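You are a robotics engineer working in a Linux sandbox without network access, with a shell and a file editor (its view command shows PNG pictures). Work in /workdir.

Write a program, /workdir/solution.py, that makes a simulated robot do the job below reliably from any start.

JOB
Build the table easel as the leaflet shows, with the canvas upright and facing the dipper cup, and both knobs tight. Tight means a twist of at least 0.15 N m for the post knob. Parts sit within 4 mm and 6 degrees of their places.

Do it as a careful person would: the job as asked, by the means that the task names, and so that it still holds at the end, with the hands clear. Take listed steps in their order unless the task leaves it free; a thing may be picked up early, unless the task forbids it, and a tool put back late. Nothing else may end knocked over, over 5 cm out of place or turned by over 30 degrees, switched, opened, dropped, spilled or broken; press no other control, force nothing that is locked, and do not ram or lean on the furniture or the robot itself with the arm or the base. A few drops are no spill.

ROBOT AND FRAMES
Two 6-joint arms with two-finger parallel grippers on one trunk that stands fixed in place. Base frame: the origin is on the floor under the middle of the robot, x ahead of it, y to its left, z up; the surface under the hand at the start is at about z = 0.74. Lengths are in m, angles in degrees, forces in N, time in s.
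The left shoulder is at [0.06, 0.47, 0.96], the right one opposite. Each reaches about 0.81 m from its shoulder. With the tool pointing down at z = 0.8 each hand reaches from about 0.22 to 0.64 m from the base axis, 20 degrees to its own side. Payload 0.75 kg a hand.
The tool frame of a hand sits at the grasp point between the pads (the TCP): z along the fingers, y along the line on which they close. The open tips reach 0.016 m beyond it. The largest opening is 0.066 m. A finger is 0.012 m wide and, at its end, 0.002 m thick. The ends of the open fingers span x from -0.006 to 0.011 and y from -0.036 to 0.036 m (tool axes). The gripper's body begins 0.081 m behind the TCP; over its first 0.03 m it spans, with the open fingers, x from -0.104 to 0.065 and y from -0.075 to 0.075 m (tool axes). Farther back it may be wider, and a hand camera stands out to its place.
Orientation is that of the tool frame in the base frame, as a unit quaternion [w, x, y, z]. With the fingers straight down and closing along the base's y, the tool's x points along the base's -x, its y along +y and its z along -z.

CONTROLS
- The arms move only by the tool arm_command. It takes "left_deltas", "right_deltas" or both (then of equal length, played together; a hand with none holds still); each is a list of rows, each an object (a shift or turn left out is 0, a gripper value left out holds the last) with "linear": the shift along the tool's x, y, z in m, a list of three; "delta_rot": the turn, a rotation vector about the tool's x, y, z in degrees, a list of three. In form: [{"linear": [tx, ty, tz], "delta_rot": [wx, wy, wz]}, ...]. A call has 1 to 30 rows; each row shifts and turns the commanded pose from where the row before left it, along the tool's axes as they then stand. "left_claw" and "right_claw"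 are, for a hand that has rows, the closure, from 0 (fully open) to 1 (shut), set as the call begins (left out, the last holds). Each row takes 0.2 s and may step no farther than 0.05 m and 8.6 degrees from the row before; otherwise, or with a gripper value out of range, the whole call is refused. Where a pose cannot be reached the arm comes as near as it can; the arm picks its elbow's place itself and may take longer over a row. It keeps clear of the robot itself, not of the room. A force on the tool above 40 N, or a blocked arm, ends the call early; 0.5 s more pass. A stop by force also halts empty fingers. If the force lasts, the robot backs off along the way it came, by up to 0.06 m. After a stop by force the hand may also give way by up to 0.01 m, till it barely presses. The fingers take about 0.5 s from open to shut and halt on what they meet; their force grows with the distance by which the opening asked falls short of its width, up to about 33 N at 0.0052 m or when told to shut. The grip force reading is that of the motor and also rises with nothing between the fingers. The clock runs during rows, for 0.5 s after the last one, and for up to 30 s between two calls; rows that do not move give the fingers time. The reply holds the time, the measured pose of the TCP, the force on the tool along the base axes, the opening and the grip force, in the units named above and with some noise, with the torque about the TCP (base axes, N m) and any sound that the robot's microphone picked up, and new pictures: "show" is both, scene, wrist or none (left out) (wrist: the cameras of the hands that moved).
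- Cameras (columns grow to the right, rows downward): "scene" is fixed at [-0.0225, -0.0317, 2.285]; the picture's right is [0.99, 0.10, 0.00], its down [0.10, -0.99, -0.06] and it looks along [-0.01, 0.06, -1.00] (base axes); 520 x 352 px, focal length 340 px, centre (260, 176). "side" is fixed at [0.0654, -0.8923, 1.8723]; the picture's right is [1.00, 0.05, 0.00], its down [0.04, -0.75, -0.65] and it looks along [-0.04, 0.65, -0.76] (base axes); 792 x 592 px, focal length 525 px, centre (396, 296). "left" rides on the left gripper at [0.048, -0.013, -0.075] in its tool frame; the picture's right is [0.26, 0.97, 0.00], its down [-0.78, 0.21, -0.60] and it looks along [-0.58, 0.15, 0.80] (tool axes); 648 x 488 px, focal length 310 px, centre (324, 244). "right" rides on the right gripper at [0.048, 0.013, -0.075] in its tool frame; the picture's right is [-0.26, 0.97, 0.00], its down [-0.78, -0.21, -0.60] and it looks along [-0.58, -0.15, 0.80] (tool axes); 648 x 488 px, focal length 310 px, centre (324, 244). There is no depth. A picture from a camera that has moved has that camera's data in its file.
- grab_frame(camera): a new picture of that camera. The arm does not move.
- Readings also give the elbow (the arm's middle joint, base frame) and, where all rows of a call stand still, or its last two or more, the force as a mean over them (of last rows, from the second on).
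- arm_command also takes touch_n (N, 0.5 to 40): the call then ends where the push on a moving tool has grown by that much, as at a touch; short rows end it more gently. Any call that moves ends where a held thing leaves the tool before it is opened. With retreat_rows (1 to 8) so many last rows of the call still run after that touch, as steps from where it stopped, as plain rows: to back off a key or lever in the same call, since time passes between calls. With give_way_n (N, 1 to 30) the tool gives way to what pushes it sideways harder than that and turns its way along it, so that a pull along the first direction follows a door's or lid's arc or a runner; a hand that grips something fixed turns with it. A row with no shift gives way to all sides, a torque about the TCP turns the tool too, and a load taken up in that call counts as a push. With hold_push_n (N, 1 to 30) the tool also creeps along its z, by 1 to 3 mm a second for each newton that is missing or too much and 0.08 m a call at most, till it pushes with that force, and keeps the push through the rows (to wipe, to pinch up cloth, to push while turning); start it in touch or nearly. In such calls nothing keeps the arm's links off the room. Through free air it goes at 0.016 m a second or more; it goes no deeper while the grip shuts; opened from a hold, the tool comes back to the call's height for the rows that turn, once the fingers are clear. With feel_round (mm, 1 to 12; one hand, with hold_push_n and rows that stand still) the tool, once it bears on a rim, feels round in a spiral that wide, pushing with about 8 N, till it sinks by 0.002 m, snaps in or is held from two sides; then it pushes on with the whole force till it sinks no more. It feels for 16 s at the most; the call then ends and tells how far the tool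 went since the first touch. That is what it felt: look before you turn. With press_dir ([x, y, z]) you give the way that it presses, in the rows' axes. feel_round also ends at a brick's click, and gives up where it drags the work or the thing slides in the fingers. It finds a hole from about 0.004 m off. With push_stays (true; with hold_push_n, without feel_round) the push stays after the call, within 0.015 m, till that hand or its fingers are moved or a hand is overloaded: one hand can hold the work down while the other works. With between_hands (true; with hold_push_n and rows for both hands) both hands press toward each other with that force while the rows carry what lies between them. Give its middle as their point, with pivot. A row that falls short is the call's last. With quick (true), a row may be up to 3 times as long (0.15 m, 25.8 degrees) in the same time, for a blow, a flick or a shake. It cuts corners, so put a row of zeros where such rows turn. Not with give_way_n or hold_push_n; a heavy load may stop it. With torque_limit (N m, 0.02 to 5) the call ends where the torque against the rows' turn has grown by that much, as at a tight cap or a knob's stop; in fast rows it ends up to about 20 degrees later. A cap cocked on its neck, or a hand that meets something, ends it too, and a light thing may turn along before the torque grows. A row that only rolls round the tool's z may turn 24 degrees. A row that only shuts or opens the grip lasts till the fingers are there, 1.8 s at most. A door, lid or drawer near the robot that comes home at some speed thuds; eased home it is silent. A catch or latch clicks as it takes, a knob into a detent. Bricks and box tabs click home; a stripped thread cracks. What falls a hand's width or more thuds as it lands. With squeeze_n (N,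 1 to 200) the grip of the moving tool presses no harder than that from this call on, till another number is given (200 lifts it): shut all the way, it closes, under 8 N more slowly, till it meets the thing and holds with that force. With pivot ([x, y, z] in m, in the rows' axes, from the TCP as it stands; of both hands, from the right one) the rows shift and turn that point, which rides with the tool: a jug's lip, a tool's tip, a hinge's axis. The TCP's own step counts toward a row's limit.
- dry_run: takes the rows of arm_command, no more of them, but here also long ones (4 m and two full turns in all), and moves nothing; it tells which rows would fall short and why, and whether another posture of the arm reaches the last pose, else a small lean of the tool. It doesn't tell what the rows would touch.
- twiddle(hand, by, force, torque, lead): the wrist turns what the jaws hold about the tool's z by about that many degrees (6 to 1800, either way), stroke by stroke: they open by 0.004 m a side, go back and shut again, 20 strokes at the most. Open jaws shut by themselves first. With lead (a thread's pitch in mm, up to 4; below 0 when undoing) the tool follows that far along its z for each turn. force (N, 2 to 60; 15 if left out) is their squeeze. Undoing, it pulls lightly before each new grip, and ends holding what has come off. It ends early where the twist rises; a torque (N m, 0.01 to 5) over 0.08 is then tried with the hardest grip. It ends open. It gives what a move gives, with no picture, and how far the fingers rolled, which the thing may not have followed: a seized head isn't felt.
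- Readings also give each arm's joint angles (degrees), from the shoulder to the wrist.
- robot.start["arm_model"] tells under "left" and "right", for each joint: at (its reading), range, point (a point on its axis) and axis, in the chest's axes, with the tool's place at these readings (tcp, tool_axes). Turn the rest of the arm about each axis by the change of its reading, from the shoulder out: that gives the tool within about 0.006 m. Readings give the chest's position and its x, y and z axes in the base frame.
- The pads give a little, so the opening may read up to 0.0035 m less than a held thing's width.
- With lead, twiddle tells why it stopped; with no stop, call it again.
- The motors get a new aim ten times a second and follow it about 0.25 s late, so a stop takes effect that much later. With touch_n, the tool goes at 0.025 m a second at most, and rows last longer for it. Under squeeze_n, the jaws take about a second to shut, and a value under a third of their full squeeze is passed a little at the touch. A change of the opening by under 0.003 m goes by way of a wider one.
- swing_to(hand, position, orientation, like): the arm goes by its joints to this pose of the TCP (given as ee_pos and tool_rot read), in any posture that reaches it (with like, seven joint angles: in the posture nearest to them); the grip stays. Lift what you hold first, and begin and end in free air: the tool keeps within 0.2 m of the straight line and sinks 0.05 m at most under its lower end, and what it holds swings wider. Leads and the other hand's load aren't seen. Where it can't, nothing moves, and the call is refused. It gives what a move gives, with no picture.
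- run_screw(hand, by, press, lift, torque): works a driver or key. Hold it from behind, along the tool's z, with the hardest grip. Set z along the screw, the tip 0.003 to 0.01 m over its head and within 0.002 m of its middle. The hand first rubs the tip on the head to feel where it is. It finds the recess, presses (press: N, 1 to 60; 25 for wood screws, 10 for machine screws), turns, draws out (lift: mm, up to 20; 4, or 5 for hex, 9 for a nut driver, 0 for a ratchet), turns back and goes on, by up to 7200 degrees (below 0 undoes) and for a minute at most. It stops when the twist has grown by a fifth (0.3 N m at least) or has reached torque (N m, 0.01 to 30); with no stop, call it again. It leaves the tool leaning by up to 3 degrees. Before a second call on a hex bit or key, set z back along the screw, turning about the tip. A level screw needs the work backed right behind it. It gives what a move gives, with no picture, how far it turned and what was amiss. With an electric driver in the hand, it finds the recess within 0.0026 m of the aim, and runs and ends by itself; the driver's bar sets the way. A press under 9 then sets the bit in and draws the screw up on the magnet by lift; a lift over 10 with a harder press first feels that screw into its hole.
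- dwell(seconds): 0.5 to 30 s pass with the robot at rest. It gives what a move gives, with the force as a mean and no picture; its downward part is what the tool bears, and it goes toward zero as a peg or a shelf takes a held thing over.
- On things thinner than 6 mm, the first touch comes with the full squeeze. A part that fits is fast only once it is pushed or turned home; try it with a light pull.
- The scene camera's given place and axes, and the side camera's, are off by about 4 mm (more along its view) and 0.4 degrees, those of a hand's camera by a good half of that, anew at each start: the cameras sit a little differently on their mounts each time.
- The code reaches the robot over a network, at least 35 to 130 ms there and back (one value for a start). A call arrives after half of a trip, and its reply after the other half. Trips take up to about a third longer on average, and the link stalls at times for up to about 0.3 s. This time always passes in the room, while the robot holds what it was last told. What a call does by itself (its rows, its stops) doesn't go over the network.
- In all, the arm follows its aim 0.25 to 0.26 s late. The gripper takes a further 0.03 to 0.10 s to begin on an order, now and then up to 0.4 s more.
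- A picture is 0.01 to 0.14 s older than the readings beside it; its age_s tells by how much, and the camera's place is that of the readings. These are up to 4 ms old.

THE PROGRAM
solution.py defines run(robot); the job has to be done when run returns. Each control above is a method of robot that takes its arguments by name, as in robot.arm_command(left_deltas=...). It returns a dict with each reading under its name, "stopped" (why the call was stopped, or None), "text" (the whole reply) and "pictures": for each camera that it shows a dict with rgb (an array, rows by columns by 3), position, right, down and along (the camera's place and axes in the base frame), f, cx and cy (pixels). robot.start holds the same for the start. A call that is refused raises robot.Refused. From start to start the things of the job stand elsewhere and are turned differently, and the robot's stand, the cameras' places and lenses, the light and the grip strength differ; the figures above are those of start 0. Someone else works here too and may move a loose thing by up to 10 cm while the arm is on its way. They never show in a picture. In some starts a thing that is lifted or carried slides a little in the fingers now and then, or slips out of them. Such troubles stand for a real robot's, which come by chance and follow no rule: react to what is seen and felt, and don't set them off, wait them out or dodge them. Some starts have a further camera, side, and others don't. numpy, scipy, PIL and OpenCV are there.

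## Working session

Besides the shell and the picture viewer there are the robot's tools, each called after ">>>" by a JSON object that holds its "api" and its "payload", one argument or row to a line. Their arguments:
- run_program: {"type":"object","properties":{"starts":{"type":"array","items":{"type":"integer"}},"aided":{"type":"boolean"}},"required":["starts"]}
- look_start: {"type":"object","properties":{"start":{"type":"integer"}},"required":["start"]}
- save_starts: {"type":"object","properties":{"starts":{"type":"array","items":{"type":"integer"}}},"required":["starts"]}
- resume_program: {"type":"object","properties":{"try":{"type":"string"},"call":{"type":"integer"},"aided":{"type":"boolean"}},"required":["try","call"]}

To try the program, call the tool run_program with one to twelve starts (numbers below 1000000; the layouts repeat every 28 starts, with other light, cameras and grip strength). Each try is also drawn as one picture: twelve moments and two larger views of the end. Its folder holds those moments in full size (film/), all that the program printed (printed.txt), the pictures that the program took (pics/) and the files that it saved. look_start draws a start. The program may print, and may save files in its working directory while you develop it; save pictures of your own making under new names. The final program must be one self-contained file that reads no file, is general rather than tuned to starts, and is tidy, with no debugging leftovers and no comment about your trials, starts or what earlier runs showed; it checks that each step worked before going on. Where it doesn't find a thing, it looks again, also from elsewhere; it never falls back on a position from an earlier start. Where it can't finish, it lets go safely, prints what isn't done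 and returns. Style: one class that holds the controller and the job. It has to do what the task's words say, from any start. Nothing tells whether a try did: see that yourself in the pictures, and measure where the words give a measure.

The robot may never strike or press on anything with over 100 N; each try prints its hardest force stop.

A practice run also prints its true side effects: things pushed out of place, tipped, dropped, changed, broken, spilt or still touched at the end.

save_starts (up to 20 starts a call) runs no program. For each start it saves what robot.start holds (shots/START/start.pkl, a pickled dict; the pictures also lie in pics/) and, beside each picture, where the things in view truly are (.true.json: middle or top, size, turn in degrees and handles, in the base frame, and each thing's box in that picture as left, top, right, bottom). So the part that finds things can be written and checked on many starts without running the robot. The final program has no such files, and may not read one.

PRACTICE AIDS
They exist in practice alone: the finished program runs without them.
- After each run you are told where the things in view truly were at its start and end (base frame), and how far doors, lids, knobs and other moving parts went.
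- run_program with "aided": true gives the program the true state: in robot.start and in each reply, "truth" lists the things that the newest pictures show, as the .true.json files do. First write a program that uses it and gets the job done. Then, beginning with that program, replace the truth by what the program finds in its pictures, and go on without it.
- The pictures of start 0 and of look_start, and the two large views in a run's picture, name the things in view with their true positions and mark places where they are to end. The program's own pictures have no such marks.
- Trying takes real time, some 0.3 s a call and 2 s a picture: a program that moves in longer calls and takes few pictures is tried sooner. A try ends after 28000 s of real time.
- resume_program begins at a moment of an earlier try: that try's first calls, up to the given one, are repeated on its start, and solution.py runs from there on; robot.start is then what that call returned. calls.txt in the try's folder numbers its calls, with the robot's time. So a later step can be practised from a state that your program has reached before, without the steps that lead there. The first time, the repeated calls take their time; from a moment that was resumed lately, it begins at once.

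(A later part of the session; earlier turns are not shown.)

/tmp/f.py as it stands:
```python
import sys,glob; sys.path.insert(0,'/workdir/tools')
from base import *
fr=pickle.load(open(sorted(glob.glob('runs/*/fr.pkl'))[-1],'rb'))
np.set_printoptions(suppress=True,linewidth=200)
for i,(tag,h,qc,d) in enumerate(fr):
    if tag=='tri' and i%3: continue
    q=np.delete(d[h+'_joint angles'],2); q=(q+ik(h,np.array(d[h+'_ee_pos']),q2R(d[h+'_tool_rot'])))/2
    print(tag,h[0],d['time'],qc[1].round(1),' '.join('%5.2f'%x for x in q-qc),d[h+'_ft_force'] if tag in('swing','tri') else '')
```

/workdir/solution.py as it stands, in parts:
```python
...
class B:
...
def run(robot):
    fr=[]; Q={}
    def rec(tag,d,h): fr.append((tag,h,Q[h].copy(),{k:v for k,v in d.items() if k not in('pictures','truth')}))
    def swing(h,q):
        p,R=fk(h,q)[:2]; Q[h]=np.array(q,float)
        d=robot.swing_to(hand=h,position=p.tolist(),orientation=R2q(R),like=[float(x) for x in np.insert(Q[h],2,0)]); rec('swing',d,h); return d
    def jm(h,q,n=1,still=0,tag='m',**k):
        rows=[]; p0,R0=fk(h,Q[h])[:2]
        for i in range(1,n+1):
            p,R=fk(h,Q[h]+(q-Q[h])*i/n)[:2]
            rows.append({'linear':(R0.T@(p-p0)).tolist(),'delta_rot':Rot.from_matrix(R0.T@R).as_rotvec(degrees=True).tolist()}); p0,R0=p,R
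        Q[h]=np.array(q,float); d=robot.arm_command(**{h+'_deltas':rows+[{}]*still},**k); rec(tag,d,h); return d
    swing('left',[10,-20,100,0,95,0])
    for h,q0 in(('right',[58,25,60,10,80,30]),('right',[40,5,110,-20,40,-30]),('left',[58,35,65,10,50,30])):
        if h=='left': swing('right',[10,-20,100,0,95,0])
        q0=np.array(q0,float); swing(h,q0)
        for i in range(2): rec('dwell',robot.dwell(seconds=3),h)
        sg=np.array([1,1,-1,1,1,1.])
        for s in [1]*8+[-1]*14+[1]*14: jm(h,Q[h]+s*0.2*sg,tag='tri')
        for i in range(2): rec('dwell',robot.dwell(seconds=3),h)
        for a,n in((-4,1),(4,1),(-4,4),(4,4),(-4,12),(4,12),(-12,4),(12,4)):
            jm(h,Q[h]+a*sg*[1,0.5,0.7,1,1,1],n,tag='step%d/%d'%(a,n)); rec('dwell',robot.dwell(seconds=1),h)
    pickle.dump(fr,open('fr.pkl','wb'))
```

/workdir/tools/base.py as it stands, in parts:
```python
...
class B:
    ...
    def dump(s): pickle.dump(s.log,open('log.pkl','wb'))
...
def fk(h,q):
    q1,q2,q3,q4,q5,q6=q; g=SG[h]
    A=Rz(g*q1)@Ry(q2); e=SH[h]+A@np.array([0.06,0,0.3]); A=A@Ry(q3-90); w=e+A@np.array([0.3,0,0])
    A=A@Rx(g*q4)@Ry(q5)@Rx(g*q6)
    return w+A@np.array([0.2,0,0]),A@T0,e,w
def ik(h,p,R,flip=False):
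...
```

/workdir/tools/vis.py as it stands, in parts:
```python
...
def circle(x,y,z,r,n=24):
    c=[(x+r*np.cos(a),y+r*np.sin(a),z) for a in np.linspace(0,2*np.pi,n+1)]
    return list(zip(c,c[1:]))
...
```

>>> {"api": "run_program", "payload": {
  "starts": [2]
}}

```text
start 2: the program crashed; ended at 44 s after 43 calls; force stops 0; side effects: none; picture: runs/008_start2/film.png
truly, at the start (base frame, m): easel foot middle [0.369, 0.048, 0.759], turned -103.0 degrees; easel post middle [0.58, 0.251, 0.851], turned -107.0 degrees; square collar middle [0.46, 0.269, 0.753], turned -157.0 degrees; easel post middle [0.559, 0.184, 0.851], turned -107.0 degrees; square collar middle [0.376, 0.229, 0.753], turned -143.0 degrees; grooved ledge middle [0.377, 0.399, 0.748], turned 48.0 degrees; landscape canvas middle [0.519, -0.185, 0.791], turned -92.0 degrees; clamp bar middle [0.473, -0.321, 0.748], turned 163.0 degrees; head rail middle [0.286, -0.153, 0.746], turned -171.0 degrees; dipper cup middle [0.224, 0.194, 0.754], turned 30.0 degrees; post knob middle [0.526, -0.069, 0.748], turned 117.0 degrees; post knob middle [0.515, -0.015, 0.748], turned -76.0 degrees; post holder middle [0.57, 0.217, 0.753], turned -107.0 degrees; canvas rest middle [0.519, -0.185, 0.748], turned -92.0 degrees
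truly, at the end (base frame, m): easel foot middle [0.369, 0.048, 0.759], turned -103.0 degrees; easel post middle [0.58, 0.251, 0.851], turned -107.0 degrees; square collar middle [0.46, 0.269, 0.753], turned -157.0 degrees; easel post middle [0.559, 0.184, 0.851], turned -107.0 degrees; square collar middle [0.376, 0.229, 0.753], turned -143.0 degrees; grooved ledge middle [0.377, 0.399, 0.748], turned 48.0 degrees; landscape canvas middle [0.519, -0.185, 0.791], turned -92.0 degrees; clamp bar middle [0.473, -0.321, 0.748], turned 163.0 degrees; head rail middle [0.286, -0.153, 0.746], turned -171.0 degrees; dipper cup middle [0.224, 0.194, 0.754], turned 30.0 degrees; post knob middle [0.526, -0.069, 0.748], turned 117.0 degrees; post knob middle [0.515, -0.015, 0.748], turned -76.0 degrees; canvas rest middle [0.519, -0.185, 0.748], turned -92.0 degrees; long frame moulding middle [0.37, 0.64, 0.751], turned -2.0 degrees; post holder middle [0.57, 0.217, 0.753], turned -107.0 degrees
Traceback (most recent call last):
  File "solution.py", line 99, in run
    jm(h,Q[h]+a*sg*[1,0.5,0.7,1,1,1],n,tag='step%d/%d'%(a,n)); rec('dwell',robot.dwell(seconds=1),h)
    ~~^^^^^^^^^^^^^^^^^^^^^^^^^^^^^^^^^^^^^^^^^^^^^^^^^^^^^^^
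  File "solution.py", line 89, in jm
    Q[h]=np.array(q,float); d=robot.arm_command(**{h+'_deltas':rows+[{}]*still},**k); rec(tag,d,h); return d
                              ~~~~~~~~~~~~~~~~~^^^^^^^^^^^^^^^^^^^^^^^^^^^^^^^^^^^^^
Refused: row 1 steps farther than a row can; nothing moved
```

```bash
cd /workdir; python3 /tmp/f.py
```

```text
Traceback (most recent call last):
  File "/tmp/f.py", line 5, in <module>
    for i,(tag,h,qc,d) in enumerate(fr):
          ^^^^^^^^^^^^
ValueError: not enough values to unpack (expected 4, got 2)
```

```bash
cd /workdir; sed -i 's/((-4,1),(4,1),(-4,4),(4,4),(-4,12),(4,12),(-12,4),(12,4))/((-3,2),(3,2),(-3,12),(3,12),(-12,6),(12,6))/' solution.py
```

```text
(no output)
```

>>> {"api": "run_program", "payload": {
  "starts": [2],
  "aided": true
}}

```text
start 2: the program ran to its end; ended at 194 s after 161 calls; force stops 0; side effects: none; picture: runs/009_start2/film.png
truly, at the start (base frame, m): easel foot middle [0.369, 0.048, 0.759], turned -103.0 degrees; easel post middle [0.58, 0.251, 0.851], turned -107.0 degrees; square collar middle [0.46, 0.269, 0.753], turned -157.0 degrees; easel post middle [0.559, 0.184, 0.851], turned -107.0 degrees; square collar middle [0.376, 0.229, 0.753], turned -143.0 degrees; grooved ledge middle [0.377, 0.399, 0.748], turned 48.0 degrees; landscape canvas middle [0.519, -0.185, 0.791], turned -92.0 degrees; clamp bar middle [0.473, -0.321, 0.748], turned 163.0 degrees; head rail middle [0.286, -0.153, 0.746], turned -171.0 degrees; dipper cup middle [0.224, 0.194, 0.754], turned 30.0 degrees; post knob middle [0.526, -0.069, 0.748], turned 117.0 degrees; post knob middle [0.515, -0.015, 0.748], turned -76.0 degrees; post holder middle [0.57, 0.217, 0.753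], turned -107.0 degrees; canvas rest middle [0.519, -0.185, 0.748], turned -92.0 degrees
truly, at the end (base frame, m): easel foot middle [0.369, 0.048, 0.759], turned -103.0 degrees; easel post middle [0.58, 0.251, 0.851], turned -107.0 degrees; square collar middle [0.46, 0.269, 0.753], turned -157.0 degrees; easel post middle [0.559, 0.184, 0.851], turned -107.0 degrees; square collar middle [0.376, 0.229, 0.753], turned -143.0 degrees; grooved ledge middle [0.377, 0.399, 0.748], turned 48.0 degrees; landscape canvas middle [0.519, -0.185, 0.791], turned -92.0 degrees; clamp bar middle [0.473, -0.321, 0.748], turned 163.0 degrees; head rail middle [0.286, -0.153, 0.746], turned -171.0 degrees; dipper cup middle [0.224, 0.194, 0.754], turned 30.0 degrees; post knob middle [0.526, -0.069, 0.748], turned 117.0 degrees; post knob middle [0.515, -0.015, 0.748], turned -76.0 degrees; canvas rest middle [0.519, -0.185, 0.748], turned -92.0 degrees; manikin forearm middle [0.395, -0.56, 0.784], turned -90.0 degrees; leaflet middle [0.704, -0.105, 0.873], turned -87.0 degrees; manikin shin middle [0.465, -0.56, 0.786], turned -90.0 degrees
```

```bash
cd /workdir; python3 /tmp/f.py
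```

```text
swing l 1.5 -20.0  0.00  0.91  0.14  0.09 -0.35  0.12 [3.4, -1.2, 2.6]
swing r 2.6 25.0  0.18  0.36  0.74 -0.50  0.40  0.53 [-2.7, -4.6, -1.5]
dwell r 6.2 25.0  0.10  0.50  0.66 -0.10  0.15 -0.01 
dwell r 9.7 25.0  0.11  0.58  0.48 -0.15  0.24  0.07 
tri r 12.0 25.6 -0.11  0.33  0.86 -0.28 -0.03 -0.01 [-3.3, -5.8, -2.2]
tri r 14.2 26.2 -0.14  0.19  1.11 -0.37 -0.18  0.03 [-1.6, -4.0, -0.9]
tri r 16.4 26.4 -0.01  0.75  0.33 -0.17  0.38  0.21 [-2.3, -4.1, -1.8]
tri r 18.7 25.8  0.11  1.30  0.00  0.19  0.15  0.21 [2.6, 4.7, 2.2]
tri r 20.9 25.2  0.11  1.86 -0.13  0.25  0.29  0.03 [3.2, 6.3, 0.5]
tri r 23.4 24.6  0.18  1.84  0.35  0.13 -0.09 -0.15 [3.7, 7.5, 1.7]
tri r 25.6 24.0  0.02  2.28 -0.30  0.18  0.68 -0.10 [3.0, 4.6, 0.7]
tri r 27.9 24.2 -0.17  1.61  0.51 -0.04 -0.15 -0.34 [1.3, 3.0, 0.3]
tri r 30.4 24.8 -0.01  0.98  0.93 -0.32 -0.16  0.02 [0.5, 0.8, -0.2]
tri r 32.6 25.4 -0.20  0.55  0.55 -0.24  0.29 -0.35 [-3.7, -5.6, -3.1]
tri r 34.8 26.0 -0.03  0.31  0.82 -0.37 -0.05 -0.12 [-1.7, -3.6, -1.3]
tri r 37.1 26.6 -0.19  0.57  0.51 -0.44  0.19 -0.09 [-3.1, -5.5, -2.2]
dwell r 40.6 26.6 -0.17  0.66  0.32 -0.45  0.23 -0.06 
dwell r 44.1 26.6 -0.12  0.63  0.32 -0.41  0.22 -0.07 
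step-3/2 r 45.1 25.1 -0.11  1.93  0.16  0.29  0.21  0.03 
dwell r 46.6 25.1 -0.10  1.84  0.28  0.25  0.10  0.04 
step3/2 r 47.6 26.6  0.02  0.34  1.07 -0.50 -0.20 -0.23 
dwell r 49.1 26.6  0.02  0.42  1.03 -0.50 -0.19 -0.18 
step-3/12 r 52.1 25.1  0.00  1.96 -0.15  0.38  0.59 -0.10 
dwell r 53.6 25.1  0.00  1.96 -0.17  0.33  0.62 -0.10 
step3/12 r 56.5 26.6  0.00  0.40  0.81 -0.61 -0.05  0.21 
dwell r 58.1 26.6  0.01  0.42  0.75 -0.62 -0.02  0.22 
step-12/6 r 59.8 20.6 -0.07  1.95 -0.08  0.07  0.44  0.23 
dwell r 61.4 20.6 -0.07  1.90 -0.01  0.04  0.37  0.24 
step12/6 r 63.1 26.6 -0.02  0.25  1.06 -0.32 -0.40 -0.12 
dwell r 64.7 26.6 -0.04  0.26  1.02 -0.18 -0.38 -0.15 
swing r 66.4 5.0  0.10  1.65 -0.26  0.41  0.53  0.16 [4.0, 3.0, 0.2]
dwell r 70.0 5.0  0.12  1.55 -0.13  0.24  0.41  0.28 
dwell r 73.5 5.0  0.08  1.42  0.01  0.32  0.32  0.20 
tri r 74.3 5.2 -0.12  1.24  0.24 -0.06  0.09  0.10 [3.8, 2.4, 0.6]
tri r 76.5 5.8 -0.03  0.62  0.77 -0.08  0.07 -0.06 [-2.2, -1.9, -2.2]
tri r 78.8 6.4 -0.20  0.31  0.82 -0.15  0.21 -0.15 [-2.4, -2.6, -0.3]
tri r 81.0 6.2  0.17  0.70  0.27 -0.03  0.35  0.03 [0.4, 1.0, -0.2]
tri r 83.2 5.6  0.27  1.30 -0.04  0.26  0.45  0.16 [0.7, 1.4, -2.0]
tri r 85.5 5.0  0.07  1.73 -0.27  0.54  0.48 -0.37 [4.6, 3.5, -0.3]
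tri r 87.7 4.4  0.07  1.54 -0.10  0.44  0.30 -0.13 [4.1, 3.5, -0.5]
tri r 90.1 3.8  0.06  1.67 -0.26  0.47  0.58 -0.33 [4.6, 3.2, -0.8]
tri r 92.4 4.4 -0.14  1.01  0.45  0.02  0.09 -0.29 [0.9, 0.3, -0.9]
tri r 94.7 5.0 -0.15  0.43  0.81 -0.07 -0.07 -0.22 [-2.5, -0.9, -0.7]
tri r 96.9 5.6 -0.09  0.33  0.76  0.04  0.01 -0.05 [-2.3, -2.1, -0.8]
tri r 99.2 6.2 -0.29  0.27  0.90  0.16 -0.06 -0.42 [-1.8, -2.7, -0.2]
dwell r 104.2 6.6 -0.21  0.14  0.83 -0.05 -0.10 -0.07 
dwell r 107.7 6.6 -0.18  0.18  0.73 -0.08 -0.01  0.11 
step-3/2 r 108.7 5.1  0.21  1.53 -0.05  0.21  0.38  0.03 
dwell r 110.2 5.1  0.18  1.44  0.06  0.24  0.30 -0.10 
step3/2 r 111.2 6.6 -0.09  0.16  0.96 -0.40 -0.10  0.05 
dwell r 112.7 6.6 -0.08  0.17  0.92 -0.41 -0.01  0.19 
step-3/12 r 115.7 5.1  0.10  1.64 -0.04  0.30  0.25 -0.03 
dwell r 117.2 5.1  0.11  1.55 -0.02  0.22  0.27 -0.01 
step3/12 r 120.1 6.6 -0.13  0.42  0.54 -0.22  0.35 -0.22 
dwell r 121.7 6.6 -0.11  0.43  0.49 -0.27  0.35 -0.11 
step-12/6 r 123.4 0.6  0.17  1.51 -0.31  0.67  0.71 -0.44 
dwell r 125.0 0.6  0.19  1.45 -0.08  0.13  0.59 -0.08 
step12/6 r 126.7 6.6 -0.03  0.40  0.65 -0.12  0.20 -0.41 
dwell r 128.3 6.6 -0.03  0.43  0.48 -0.06  0.29 -0.42 
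swing r 130.1 -20.0  0.34  0.77  0.93 -0.32 -0.33  0.00 [-0.1, 0.8, -2.9]
swing l 131.9 35.0  0.19  0.31  1.15 -0.07  0.07 -0.31 [-4.0, 5.4, -0.2]
dwell l 135.4 35.0  0.16  0.44  0.91 -0.06  0.06 -0.34 
dwell l 138.9 35.0  0.10  0.48  0.92 -0.06 -0.08 -0.24 
tri l 139.7 35.2 -0.09  0.51  0.70 -0.32  0.23  0.12 [-4.1, 6.3, 0.2]
tri l 142.1 35.8 -0.18  0.40  0.93 -0.01 -0.16 -0.10 [-3.2, 5.9, 0.5]
tri l 144.4 36.4 -0.13  0.41  0.92  0.00 -0.15 -0.07 [-3.2, 5.4, 0.1]
tri l 146.7 36.2  0.19  1.04  0.19  0.17  0.19  0.20 [-0.6, 1.8, -0.4]
tri l 149.0 35.6  0.17  1.66  0.04  0.20  0.31 -0.11 [2.0, -3.8, 0.4]
tri l 151.2 35.0  0.10  2.21 -0.19  0.38  0.48 -0.18 [3.9, -6.7, -0.2]
tri l 153.5 34.4  0.30  2.42 -0.20 -0.21  0.57  0.62 [3.7, -7.1, -1.2]
tri l 155.8 33.8  0.21  2.22  0.03 -0.01  0.36  0.24 [4.9, -6.7, -0.7]
tri l 158.0 34.4 -0.22  1.61  0.40 -0.27  0.49 -0.01 [-1.5, 2.5, -1.6]
tri l 160.2 35.0 -0.12  1.03  0.75 -0.06  0.04 -0.15 [-2.6, 3.2, -1.0]
tri l 162.6 35.6 -0.20  0.57  0.42 -0.35  0.46  0.27 [-3.4, 6.3, -0.9]
tri l 164.8 36.2 -0.12  0.69  0.49 -0.36  0.37  0.15 [-3.8, 6.2, 0.3]
dwell l 170.0 36.6 -0.13  0.50  0.75 -0.02 -0.05 -0.07 
dwell l 173.5 36.6 -0.12  0.53  0.70 -0.03 -0.04 -0.06 
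step-3/2 l 174.5 35.1 -0.03  2.11 -0.26  0.02  0.48  0.14 
dwell l 176.0 35.1 -0.01  2.05 -0.15 -0.02  0.28  0.16 
step3/2 l 177.0 36.6  0.18  0.60  0.51 -0.54  0.25  0.20 
dwell l 178.5 36.6  0.17  0.65  0.35 -0.49  0.35  0.18 
step-3/12 l 181.5 35.1  0.20  2.11  0.12  0.13  0.10  0.31 
dwell l 183.0 35.1  0.15  2.12  0.09  0.04  0.11  0.42 
step3/12 l 186.0 36.6 -0.19  0.56  0.66 -0.08  0.19 -0.09 
dwell l 187.5 36.6 -0.20  0.61  0.67 -0.00  0.16 -0.20 
step-12/6 l 189.2 30.6 -0.08  2.13  0.08  0.19  0.31  0.21 
dwell l 190.8 30.6 -0.07  2.06  0.07  0.06  0.37  0.27 
step12/6 l 192.5 36.6  0.00  0.33  1.34 -0.07 -0.51 -0.42 
dwell l 194.1 36.6  0.02  0.43  1.14 -0.05 -0.47 -0.28 
```

```bash
cd /workdir; cat > /tmp/f2.py <<'E'
import sys,glob; sys.path.insert(0,'/workdir/tools')
from base import *
fr=pickle.load(open(sorted(glob.glob('runs/*/fr.pkl'))[-1],'rb'))
im=np.full((900,1500,3),255,np.uint8)
tri=[f for f in fr if f[0]=='tri']
for k in range(3):
  S=tri[k*36:k*36+36]; q0=S[0][2]
  for j in range(6):
    for col,f in(((200,200,200),lambda s:s[2][j]),((0,0,255),lambda s:s[3][s[1]+'_joint angles'][j+(j>1)])):
        pts=np.array([(k*500+15+i*13,j*150+75-(f(s)-q0[j]-(1.2 if j==1 and col[0]==0 else 0))*38) for i,s in enumerate(S)]).astype(int)
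        cv2.polylines(im,[pts],False,col,1,cv2.LINE_AA)
        for p in pts: cv2.circle(im,tuple(map(int,p)),2,col,-1)
cv2.imwrite('view/a.png',im)
E
python3 /tmp/f2.py
```

```text
(no output)
```

View /workdir/view/a.png

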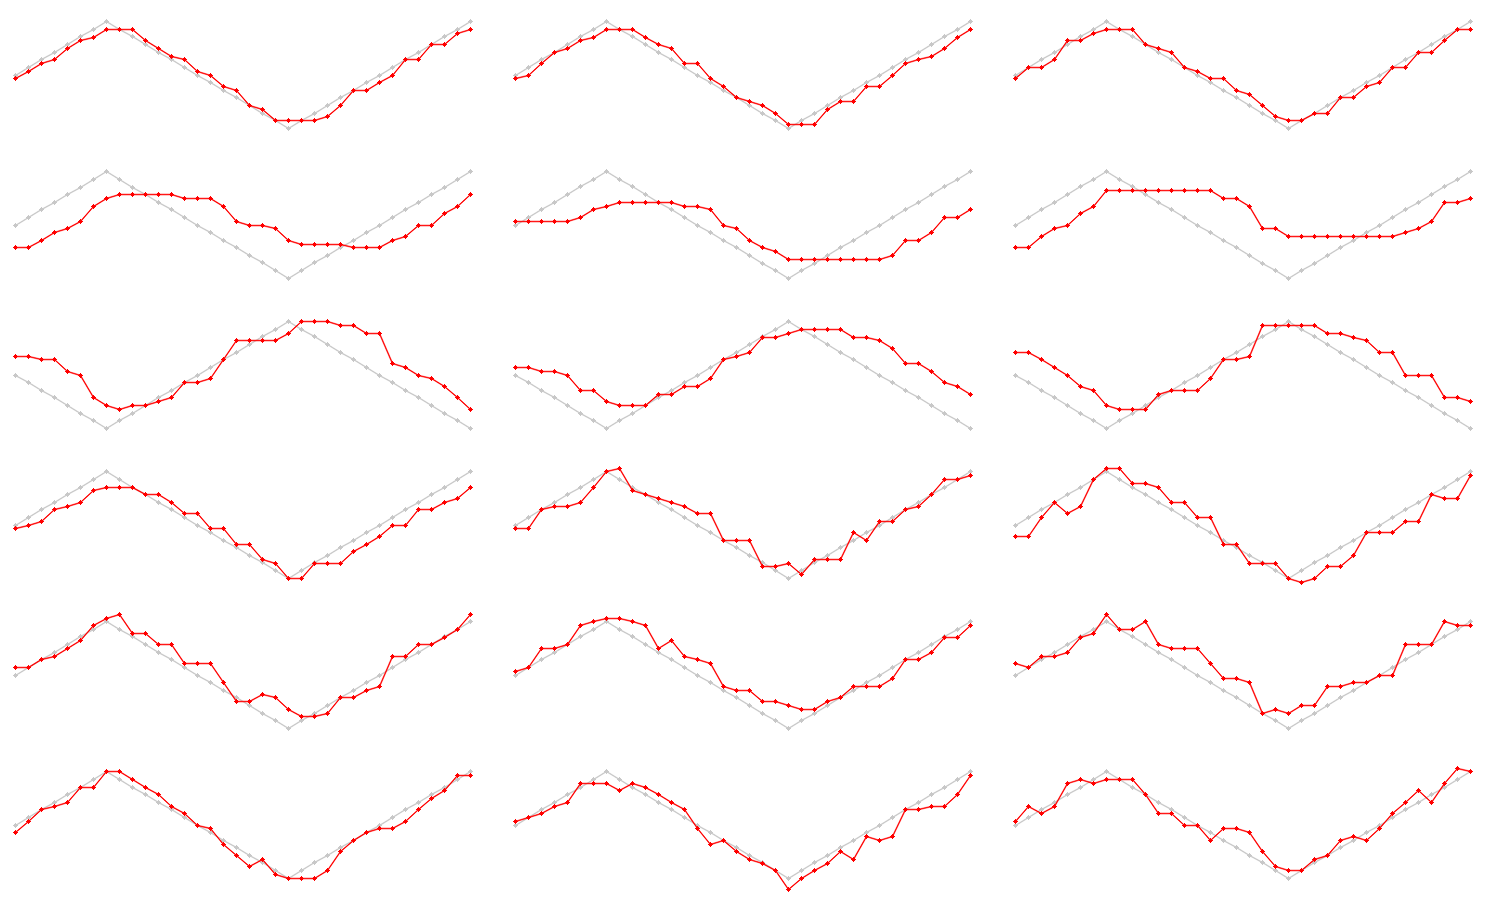

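```bash
cd /workdir; python3 - <<'E'
s=open('solution.py').read()
i=s.index("    for h,q0 in((")
s=s[:i]+'''    h='right'; swing(h,[58,25,60,10,80,30]); rec('dwell',robot.dwell(seconds=3),h)
    for i in range(6): jm(h,Q[h]+0,tag='zero')
    for i in range(12): jm(h,Q[h]+[0,0,0,0,0,0.1],tag='j6')
    for i in range(12): jm(h,Q[h]+[0.05,0,0,0,0,0],tag='j1')
    for i in range(14): jm(h,Q[h]+[0,0,0.1,0,0,0],tag='j3')
    for i in range(14): jm(h,Q[h]+[0,0.1,0,0,0,0],tag='j2')
    for i in range(10): jm(h,Q[h]+[0,0,0,0,0.1,0],tag='j5')
    for i in range(20):
        p,R=fk(h,Q[h])[:2]; d=np.array([0,0,-0.0005]); Q[h]=ik(h,p+d,R)
        rec('z',robot.arm_command(right_deltas=[{'linear':(R.T@d).tolist()}]),h)
    pickle.dump(fr,open('fr.pkl','wb'))
'''
open('solution.py','w').write(s)
E
cat > /tmp/f.py <<'E'
import sys,glob; sys.path.insert(0,'/workdir/tools')
from base import *
fr=pickle.load(open(sorted(glob.glob('runs/*/fr.pkl'))[-1],'rb'))
q0=None
for i,(tag,h,qc,d) in enumerate(fr[2:]):
    q=np.delete(d[h+'_joint angles'],2); p=np.array(d[h+'_ee_pos'])
    if q0 is None: q0=q;p0=p
    print(tag,' '.join('%4.1f'%x for x in q-q0),'|',' '.join('%4.1f'%x for x in (p-p0)*1000))
E
```

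```text
(no output)
```

>>> {"api": "run_program", "payload": {
  "starts": [2],
  "aided": true
}}

```text
start 2: the program ran to its end; ended at 72 s after 91 calls; force stops 0; side effects: none; picture: runs/010_start2/film.png
truly, at the start (base frame, m): easel foot middle [0.369, 0.048, 0.759], turned -103.0 degrees; easel post middle [0.58, 0.251, 0.851], turned -107.0 degrees; square collar middle [0.46, 0.269, 0.753], turned -157.0 degrees; easel post middle [0.559, 0.184, 0.851], turned -107.0 degrees; square collar middle [0.376, 0.229, 0.753], turned -143.0 degrees; grooved ledge middle [0.377, 0.399, 0.748], turned 48.0 degrees; landscape canvas middle [0.519, -0.185, 0.791], turned -92.0 degrees; clamp bar middle [0.473, -0.321, 0.748], turned 163.0 degrees; head rail middle [0.286, -0.153, 0.746], turned -171.0 degrees; dipper cup middle [0.224, 0.194, 0.754], turned 30.0 degrees; post knob middle [0.526, -0.069, 0.748], turned 117.0 degrees; post knob middle [0.515, -0.015, 0.748], turned -76.0 degrees; post holder middle [0.57, 0.217, 0.753], turned -107.0 degrees; canvas rest middle [0.519, -0.185, 0.748], turned -92.0 degrees
truly, at the end (base frame, m): easel foot middle [0.369, 0.048, 0.759], turned -103.0 degrees; easel post middle [0.58, 0.251, 0.851], turned -107.0 degrees; square collar middle [0.46, 0.269, 0.753], turned -157.0 degrees; easel post middle [0.559, 0.184, 0.851], turned -107.0 degrees; square collar middle [0.376, 0.229, 0.753], turned -143.0 degrees; grooved ledge middle [0.377, 0.399, 0.748], turned 48.0 degrees; landscape canvas middle [0.519, -0.185, 0.791], turned -92.0 degrees; clamp bar middle [0.473, -0.321, 0.748], turned 163.0 degrees; head rail middle [0.286, -0.153, 0.746], turned -171.0 degrees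; dipper cup middle [0.224, 0.194, 0.754], turned 30.0 degrees; post knob middle [0.526, -0.069, 0.748], turned 117.0 degrees; post knob middle [0.515, -0.015, 0.748], turned -76.0 degrees; canvas rest middle [0.519, -0.185, 0.748], turned -92.0 degrees; long frame moulding middle [0.37, 0.64, 0.751], turned -2.0 degrees; post holder middle [0.57, 0.217, 0.753], turned -107.0 degrees; leaflet middle [0.704, -0.105, 0.873], turned -87.0 degrees
```

```bash
cd /workdir; python3 /tmp/f.py
```

```text
dwell  0.0  0.0  0.0  0.0  0.0  0.0 |  0.0  0.0  0.0
zero  0.0  0.0 -0.1  0.0  0.0  0.0 |  0.0  0.1  0.0
zero  0.0  0.0 -0.1  0.0  0.0  0.0 |  0.1  0.1  0.0
zero  0.0  0.0 -0.1  0.0  0.0  0.0 |  0.1  0.2  0.0
zero  0.0  0.0 -0.1  0.0  0.0  0.0 |  0.2  0.2  0.0
zero  0.0  0.0 -0.1  0.0  0.0  0.0 |  0.3  0.3  0.0
zero  0.0  0.0 -0.1  0.0  0.0  0.0 |  0.3  0.3  0.0
j6  0.0  0.0 -0.1  0.0  0.0  0.0 |  0.4  0.4  0.0
j6  0.0  0.0 -0.1  0.0 -0.1  0.0 |  0.4  0.4  0.0
j6  0.0  0.0 -0.1  0.0 -0.1  0.3 |  0.5  0.4 -0.1
j6  0.0  0.0 -0.1  0.0 -0.1  0.3 |  0.5  0.4 -0.2
j6  0.0  0.0 -0.1  0.0 -0.1  0.3 |  0.5  0.4 -0.2
j6  0.0  0.1 -0.1  0.0 -0.1  0.3 |  0.5  0.5 -0.2
j6  0.0  0.1 -0.2  0.0 -0.1  0.7 |  0.4  0.6 -0.4
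j6  0.0  0.1 -0.2  0.0 -0.1  0.7 |  0.4  0.6 -0.4
j6  0.0  0.1 -0.2  0.0 -0.1  0.7 |  0.4  0.6 -0.4
j6  0.0  0.1 -0.2  0.0 -0.1  0.7 |  0.4  0.7 -0.4
j6  0.0  0.1 -0.2  0.0 -0.1  1.0 |  0.5  0.7 -0.4
j6  0.0  0.1 -0.2  0.0 -0.1  1.0 |  0.5  0.7 -0.4
j1  0.0  0.1 -0.2  0.0 -0.1  1.0 |  0.5  0.7 -0.4
j1  0.0  0.1 -0.2  0.0 -0.1  1.0 |  0.5  0.7 -0.4
j1  0.0  0.1 -0.2  0.0 -0.1  1.1 |  0.6  0.7 -0.5
j1  0.0  0.1 -0.2  0.0 -0.1  1.3 |  0.3  0.9 -0.5
j1  0.1  0.1 -0.2 -0.1 -0.1  1.3 | -0.1  1.1 -0.5
j1  0.1  0.1 -0.2 -0.1 -0.1  1.4 | -0.4  1.2 -0.5
j1  0.2  0.1 -0.2 -0.1 -0.1  1.4 | -0.8  1.4 -0.5
j1  0.2  0.1 -0.2 -0.1  0.0  1.3 | -0.8  1.4 -0.5
j1  0.2  0.1 -0.2 -0.1  0.0  1.3 | -1.1  1.5 -0.5
j1  0.3  0.1 -0.3 -0.1  0.0  1.3 | -2.2  2.3 -0.4
j1  0.4  0.2 -0.3 -0.1  0.0  1.3 | -2.4  2.5 -0.4
j1  0.4  0.2 -0.3 -0.1  0.0  1.3 | -2.4  2.5 -0.3
j3  0.5  0.2 -0.3 -0.1  0.0  1.3 | -3.0  2.7 -0.4
j3  0.5  0.2 -0.3 -0.1  0.0  1.3 | -3.0  2.7 -0.5
j3  0.5  0.2 -0.1 -0.1 -0.3  1.3 | -3.1  3.2 -1.5
j3  0.5  0.2  0.0 -0.1 -0.4  1.3 | -2.8  3.0 -2.2
j3  0.5  0.1  0.3 -0.1 -0.6  1.3 | -3.0  3.0 -3.7
j3  0.5  0.1  0.3 -0.1 -0.6  1.3 | -3.0  3.1 -3.9
j3  0.5  0.2  0.5 -0.1 -0.1  1.4 | -4.4  1.0 -5.3
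j3  0.5  0.2  0.5 -0.1 -0.1  1.4 | -4.5  1.0 -5.3
j3  0.5  0.2  0.6 -0.1 -0.3  1.4 | -4.3  1.2 -5.6
j3  0.5  0.2  0.7  0.0 -0.3  1.4 | -4.3  1.3 -5.8
j3  0.5  0.2  0.7  0.0 -0.3  1.4 | -4.2  1.1 -6.2
j3  0.5  0.2  0.9  0.0 -0.5  1.4 | -4.5  1.3 -7.1
j3  0.5  0.2  1.3  0.0 -0.7  1.3 | -4.6  0.7 -9.5
j3  0.5  0.2  1.3  0.0 -0.6  1.2 | -4.7  0.4 -9.6
j2  0.5  0.2  1.4  0.0 -0.7  1.2 | -4.8  0.4 -9.9
j2  0.5  0.1  1.5  0.0 -0.8  1.2 | -4.8  0.5 -10.6
j2  0.5  0.2  1.4  0.0 -0.1  1.2 | -6.1 -1.2 -10.9
j2  0.5  0.2  1.4  0.0 -0.2  1.2 | -5.8 -0.8 -10.8
j2  0.5  0.2  1.4  0.0 -0.5  1.2 | -5.3  0.0 -11.1
j2  0.5  0.3  1.4  0.0 -0.5  1.2 | -5.2  0.2 -11.2
j2  0.5  0.6  1.4  0.0 -0.4  1.2 | -5.2  0.1 -14.5
j2  0.5  0.6  1.4  0.0 -0.4  1.2 | -5.3  0.1 -14.6
j2  0.5  0.7  1.4  0.0 -0.4  1.2 | -5.3  0.1 -14.7
j2  0.5  0.7  1.4  0.0 -0.5  1.2 | -5.0  0.6 -14.7
j2  0.5  0.7  1.4  0.0 -0.5  1.2 | -5.0  0.6 -14.9
j2  0.5  1.1  1.4  0.0 -0.4  1.3 | -5.0  0.5 -18.5
j2  0.5  1.1  1.4  0.0 -0.4  1.3 | -5.0  0.5 -18.6
j2  0.5  1.1  1.4  0.1 -0.5  1.3 | -4.9  0.8 -18.9
j5  0.5  1.1  1.4  0.1 -0.5  1.3 | -5.2  1.0 -18.9
j5  0.5  1.1  1.4  0.1 -0.5  1.3 | -5.2  0.9 -19.1
j5  0.5  1.1  1.4  0.1 -0.2  1.3 | -5.7  0.0 -19.3
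j5  0.5  1.1  1.4  0.1 -0.2  1.3 | -5.7 -0.1 -19.4
j5  0.5  1.2  1.4  0.1 -0.2  1.3 | -5.7 -0.1 -19.5
j5  0.5  1.2  1.4  0.1 -0.2  1.3 | -5.7 -0.1 -19.7
j5  0.5  1.2  1.4  0.2  0.1  1.3 | -6.6 -0.4 -20.2
j5  0.5  1.2  1.4  0.2  0.1  1.3 | -6.6 -0.4 -20.3
j5  0.5  1.2  1.5  0.2  0.1  1.3 | -6.6 -0.5 -20.4
j5  0.5  1.2  1.5  0.2  0.1  1.3 | -6.6 -0.5 -20.6
z  0.5  1.2  1.6  0.2  0.1  1.2 | -6.6 -1.2 -21.3
z  0.5  1.2  1.6  0.1  0.2  1.2 | -6.5 -1.5 -21.4
z  0.5  1.2  1.6  0.1  0.2  1.2 | -6.5 -1.5 -21.5
z  0.5  1.2  1.6  0.1  0.2  1.2 | -6.5 -1.5 -21.7
z  0.5  1.2  1.7  0.1  0.0  1.2 | -6.5 -1.4 -21.9
z  0.5  1.2  1.7  0.1  0.0  1.3 | -6.5 -1.4 -22.1
z  0.5  1.2  1.7  0.1  0.0  1.3 | -6.5 -1.4 -22.3
z  0.5  1.3  1.7  0.1  0.0  1.3 | -6.5 -1.3 -22.5
z  0.5  1.3  1.9  0.1 -0.2  1.3 | -6.1 -1.2 -23.2
z  0.5  1.3  1.9  0.1 -0.2  1.3 | -6.2 -1.2 -23.5
z  0.5  1.3  2.0  0.1 -0.4  1.3 | -6.2 -1.1 -23.9
z  0.5  1.3  2.0  0.1 -0.4  1.3 | -6.2 -1.1 -24.2
z  0.5  1.3  2.1  0.0 -0.5  1.3 | -6.0 -0.9 -24.8
z  0.5  1.3  2.1  0.0 -0.5  1.3 | -6.1 -1.0 -25.0
z  0.5  1.3  2.3  0.0 -0.7  1.3 | -6.0 -0.9 -26.0
z  0.5  1.3  2.3  0.0 -0.8  1.3 | -6.0 -0.8 -26.4
z  0.5  1.3  2.4  0.0 -0.8  1.3 | -6.0 -0.7 -26.7
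z  0.5  1.3  2.9  0.0 -1.2  1.2 | -6.3 -1.0 -29.3
z  0.5  1.3  2.9  0.0 -1.2  1.2 | -6.3 -1.1 -29.6
z  0.5  1.3  3.0  0.0 -1.3  1.2 | -6.4 -1.1 -29.8
```

```bash
cd /workdir; python3 - <<'E'
s=open('solution.py').read()
i=s.index("    h='right'; swing(h,")
s=s[:i]+'''    h='right'; swing(h,[58,25,60,10,80,30]); rec('dwell',robot.dwell(seconds=3),h)
    def path(qs,tag):
        rows=[]; p0,R0=fk(h,Q[h])[:2]
        for q in qs:
            p,R=fk(h,q)[:2]
            rows.append({'linear':(R0.T@(p-p0)).tolist(),'delta_rot':Rot.from_matrix(R0.T@R).as_rotvec(degrees=True).tolist()}); p0,R0=p,R
        Q[h]=np.array(q,float); rec(tag,robot.arm_command(right_deltas=rows),h)
    r=np.array([0,0,0,0,0,1.])
    for j,n in((4,10),(2,14),(1,18),(0,8)):
        for i in range(n):
            q=Q[h]+np.eye(6)[j]*(0.05 if j==0 else 0.1); path([q+r,q],'j%d'%(j+1))
    for i in range(12):
        p,R=fk(h,Q[h])[:2]; q=ik(h,p+[0,0,-0.001],R); path([q+r,q],'z')
    pickle.dump(fr,open('fr.pkl','wb'))
'''
open('solution.py','w').write(s)
E
```

```text
(no output)
```

>>> {"api": "run_program", "payload": {
  "starts": [2],
  "aided": true
}}

```text
start 2: the program ran to its end; ended at 66 s after 65 calls; force stops 0; side effects: none; picture: runs/011_start2/film.png
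truly, at the start (base frame, m): easel foot middle [0.369, 0.048, 0.759], turned -103.0 degrees; easel post middle [0.58, 0.251, 0.851], turned -107.0 degrees; square collar middle [0.46, 0.269, 0.753], turned -157.0 degrees; easel post middle [0.559, 0.184, 0.851], turned -107.0 degrees; square collar middle [0.376, 0.229, 0.753], turned -143.0 degrees; grooved ledge middle [0.377, 0.399, 0.748], turned 48.0 degrees; landscape canvas middle [0.519, -0.185, 0.791], turned -92.0 degrees; clamp bar middle [0.473, -0.321, 0.748], turned 163.0 degrees; head rail middle [0.286, -0.153, 0.746], turned -171.0 degrees; dipper cup middle [0.224, 0.194, 0.754], turned 30.0 degrees; post knob middle [0.526, -0.069, 0.748], turned 117.0 degrees; post knob middle [0.515, -0.015, 0.748], turned -76.0 degrees; post holder middle [0.57, 0.217, 0.753], turned -107.0 degrees; canvas rest middle [0.519, -0.185, 0.748], turned -92.0 degrees
truly, at the end (base frame, m): easel foot middle [0.369, 0.048, 0.759], turned -103.0 degrees; easel post middle [0.58, 0.251, 0.851], turned -107.0 degrees; square collar middle [0.46, 0.269, 0.753], turned -157.0 degrees; easel post middle [0.559, 0.184, 0.851], turned -107.0 degrees; square collar middle [0.376, 0.229, 0.753], turned -143.0 degrees; grooved ledge middle [0.377, 0.399, 0.748], turned 48.0 degrees; landscape canvas middle [0.519, -0.185, 0.791], turned -92.0 degrees; clamp bar middle [0.473, -0.321, 0.748], turned 163.0 degrees; head rail middle [0.286, -0.153, 0.746], turned -171.0 degrees; dipper cup middle [0.224, 0.194, 0.754], turned 30.0 degrees; post knob middle [0.526, -0.069, 0.748], turned 117.0 degrees; post knob middle [0.515, -0.015, 0.748], turned -76.0 degrees; canvas rest middle [0.519, -0.185, 0.748], turned -92.0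 degrees; long frame moulding middle [0.37, 0.64, 0.751], turned -2.0 degrees; post holder middle [0.57, 0.217, 0.753], turned -107.0 degrees; leaflet middle [0.704, -0.105, 0.873], turned -87.0 degrees
```

```bash
cd /workdir; python3 /tmp/f.py
```

```text
dwell  0.0  0.0  0.0  0.0  0.0  0.0 |  0.0  0.0  0.0
j5  0.0  0.0 -0.1  0.0  0.1  0.4 | -0.1 -0.1  0.0
j5  0.0  0.0 -0.1  0.0  0.1  0.1 |  0.1 -0.1  0.0
j5  0.0  0.0 -0.1  0.1  0.1  0.0 |  0.1 -0.1  0.0
j5  0.0  0.0 -0.1  0.1  0.0  0.3 |  0.1 -0.1 -0.1
j5  0.0  0.0 -0.1  0.0  0.4  0.3 | -0.3 -1.2 -0.6
j5  0.0  0.0 -0.1  0.0  0.5  0.1 | -0.5 -1.4 -0.6
j5  0.0  0.0 -0.2  0.0  0.6  0.1 | -0.8 -1.4 -0.7
j5  0.0  0.0 -0.2  0.1  0.7  0.0 | -0.9 -1.4 -0.7
j5  0.0  0.0 -0.1  0.1  0.6  0.3 | -0.9 -1.4 -0.8
j5  0.0  0.0 -0.1  0.1  0.6  0.0 | -0.9 -1.3 -0.9
j3 -0.1  0.1 -0.1 -0.1  0.9  0.1 | -0.6 -2.5 -1.0
j3 -0.1  0.1 -0.1  0.1  0.8  0.3 | -1.1 -2.1 -1.0
j3 -0.1  0.1 -0.1  0.0  0.8  0.3 | -0.7 -2.4 -1.2
j3 -0.1  0.1 -0.1  0.0  1.2  0.2 | -1.7 -3.6 -2.0
j3 -0.1  0.1  0.0  0.0  1.0  0.1 | -1.4 -3.2 -2.2
j3 -0.1  0.1  0.4  0.2  0.6  0.2 | -1.8 -2.9 -4.6
j3 -0.1  0.1  0.4  0.1  0.9  0.0 | -2.0 -3.8 -4.9
j3 -0.1  0.1  0.5  0.1  0.8  0.3 | -1.8 -3.6 -5.0
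j3 -0.1  0.1  0.6  0.1  0.6  0.3 | -1.9 -3.5 -5.8
j3 -0.1  0.1  0.6  0.1  1.1  0.2 | -2.7 -4.8 -6.2
j3 -0.1  0.1  0.6  0.1  1.0  0.3 | -2.6 -4.8 -6.3
j3 -0.1  0.1  0.9  0.1  0.8  0.3 | -2.3 -4.7 -7.3
j3 -0.1  0.1  0.8  0.0  1.2  0.2 | -2.8 -5.7 -7.8
j3 -0.1  0.1  0.9  0.0  1.0  0.1 | -2.6 -5.3 -7.8
j2 -0.1  0.1  1.0  0.0  0.6  0.2 | -2.1 -4.7 -8.8
j2 -0.1  0.1  1.1  0.0  0.7  0.2 | -2.1 -5.2 -9.3
j2 -0.1  0.3  1.1  0.0  0.9  0.2 | -2.8 -5.7 -11.1
j2 -0.1  0.3  1.2  0.0  0.7  0.1 | -2.2 -5.4 -11.1
j2 -0.1  0.7  1.0  0.1  1.3  0.3 | -3.2 -6.0 -13.7
j2 -0.1  0.7  1.0  0.1  1.2  0.5 | -3.0 -5.9 -13.7
j2 -0.1  0.7  1.0  0.1  1.1  0.2 | -2.8 -5.5 -13.8
j2 -0.1  0.7  1.2  0.1  0.9  0.1 | -2.8 -5.5 -14.5
j2 -0.1  0.9  1.2  0.0  1.0  0.4 | -2.5 -5.6 -16.8
j2 -0.1  0.9  1.2  0.0  1.0  0.2 | -2.4 -5.4 -16.9
j2 -0.1  0.9  1.3  0.0  0.7  0.3 | -1.9 -5.1 -16.9
j2 -0.1  1.1  1.3  0.0  0.8  0.1 | -2.1 -5.0 -19.0
j2 -0.1  1.1  1.4  0.0  0.7  0.0 | -2.3 -5.4 -19.8
j2 -0.1  1.3  1.5  0.0  0.7  0.1 | -2.1 -5.1 -21.9
j2 -0.1  1.4  1.5  0.0  0.7  0.2 | -2.1 -5.3 -22.3
j2 -0.1  1.4  1.5  0.0  0.6  0.4 | -1.9 -5.0 -22.3
j2 -0.1  1.4  1.5  0.0  0.5  0.5 | -1.7 -4.8 -22.8
j2 -0.1  1.6  1.5  0.0  0.7  0.3 | -1.9 -5.2 -24.5
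j1 -0.1  1.6  1.5  0.0  0.5  0.4 | -1.7 -4.7 -24.5
j1 -0.1  1.6  1.5  0.3  0.6  0.2 | -2.6 -4.5 -24.6
j1 -0.1  1.6  1.5  0.1  0.6  0.0 | -2.3 -4.6 -24.8
j1 -0.1  1.6  1.5  0.1  0.6  0.3 | -2.2 -4.6 -25.2
j1 -0.1  1.6  1.5  0.1  0.7  0.3 | -2.6 -4.7 -25.3
j1  0.0  1.7  1.5  0.1  0.7  0.3 | -3.0 -4.7 -25.3
j1  0.0  1.7  1.5  0.1  0.7  0.2 | -3.0 -4.6 -25.4
j1  0.1  1.7  1.5  0.1  0.7  0.2 | -4.2 -3.8 -25.4
z  0.1  1.7  1.5  0.1  0.5  0.3 | -3.9 -3.4 -25.5
z  0.1  1.7  1.8  0.1  0.0  0.0 | -3.7 -2.6 -26.7
z  0.2  1.7  2.0  0.0  0.0  0.3 | -3.7 -3.1 -27.7
z  0.2  1.7  2.5  0.1 -0.5  0.4 | -4.5 -2.8 -30.4
z  0.2  1.7  2.5  0.2 -0.5 -0.1 | -4.6 -2.9 -30.5
z  0.2  1.7  2.7  0.2 -0.7  0.1 | -4.4 -2.9 -31.5
z  0.2  1.7  2.8  0.2 -0.9  0.0 | -4.4 -2.8 -32.3
z  0.2  1.7  2.9  0.0 -0.9  0.0 | -4.3 -3.1 -32.6
z  0.2  1.7  3.4  0.1 -1.4 -0.2 | -4.6 -2.9 -35.2
z  0.2  1.7  3.7  0.1 -1.7  0.1 | -4.3 -2.9 -37.1
z  0.2  1.7  3.7  0.1 -1.7 -0.1 | -4.4 -2.9 -37.2
z  0.2  1.7  3.8  0.1 -1.9 -0.2 | -4.3 -2.4 -37.2
```

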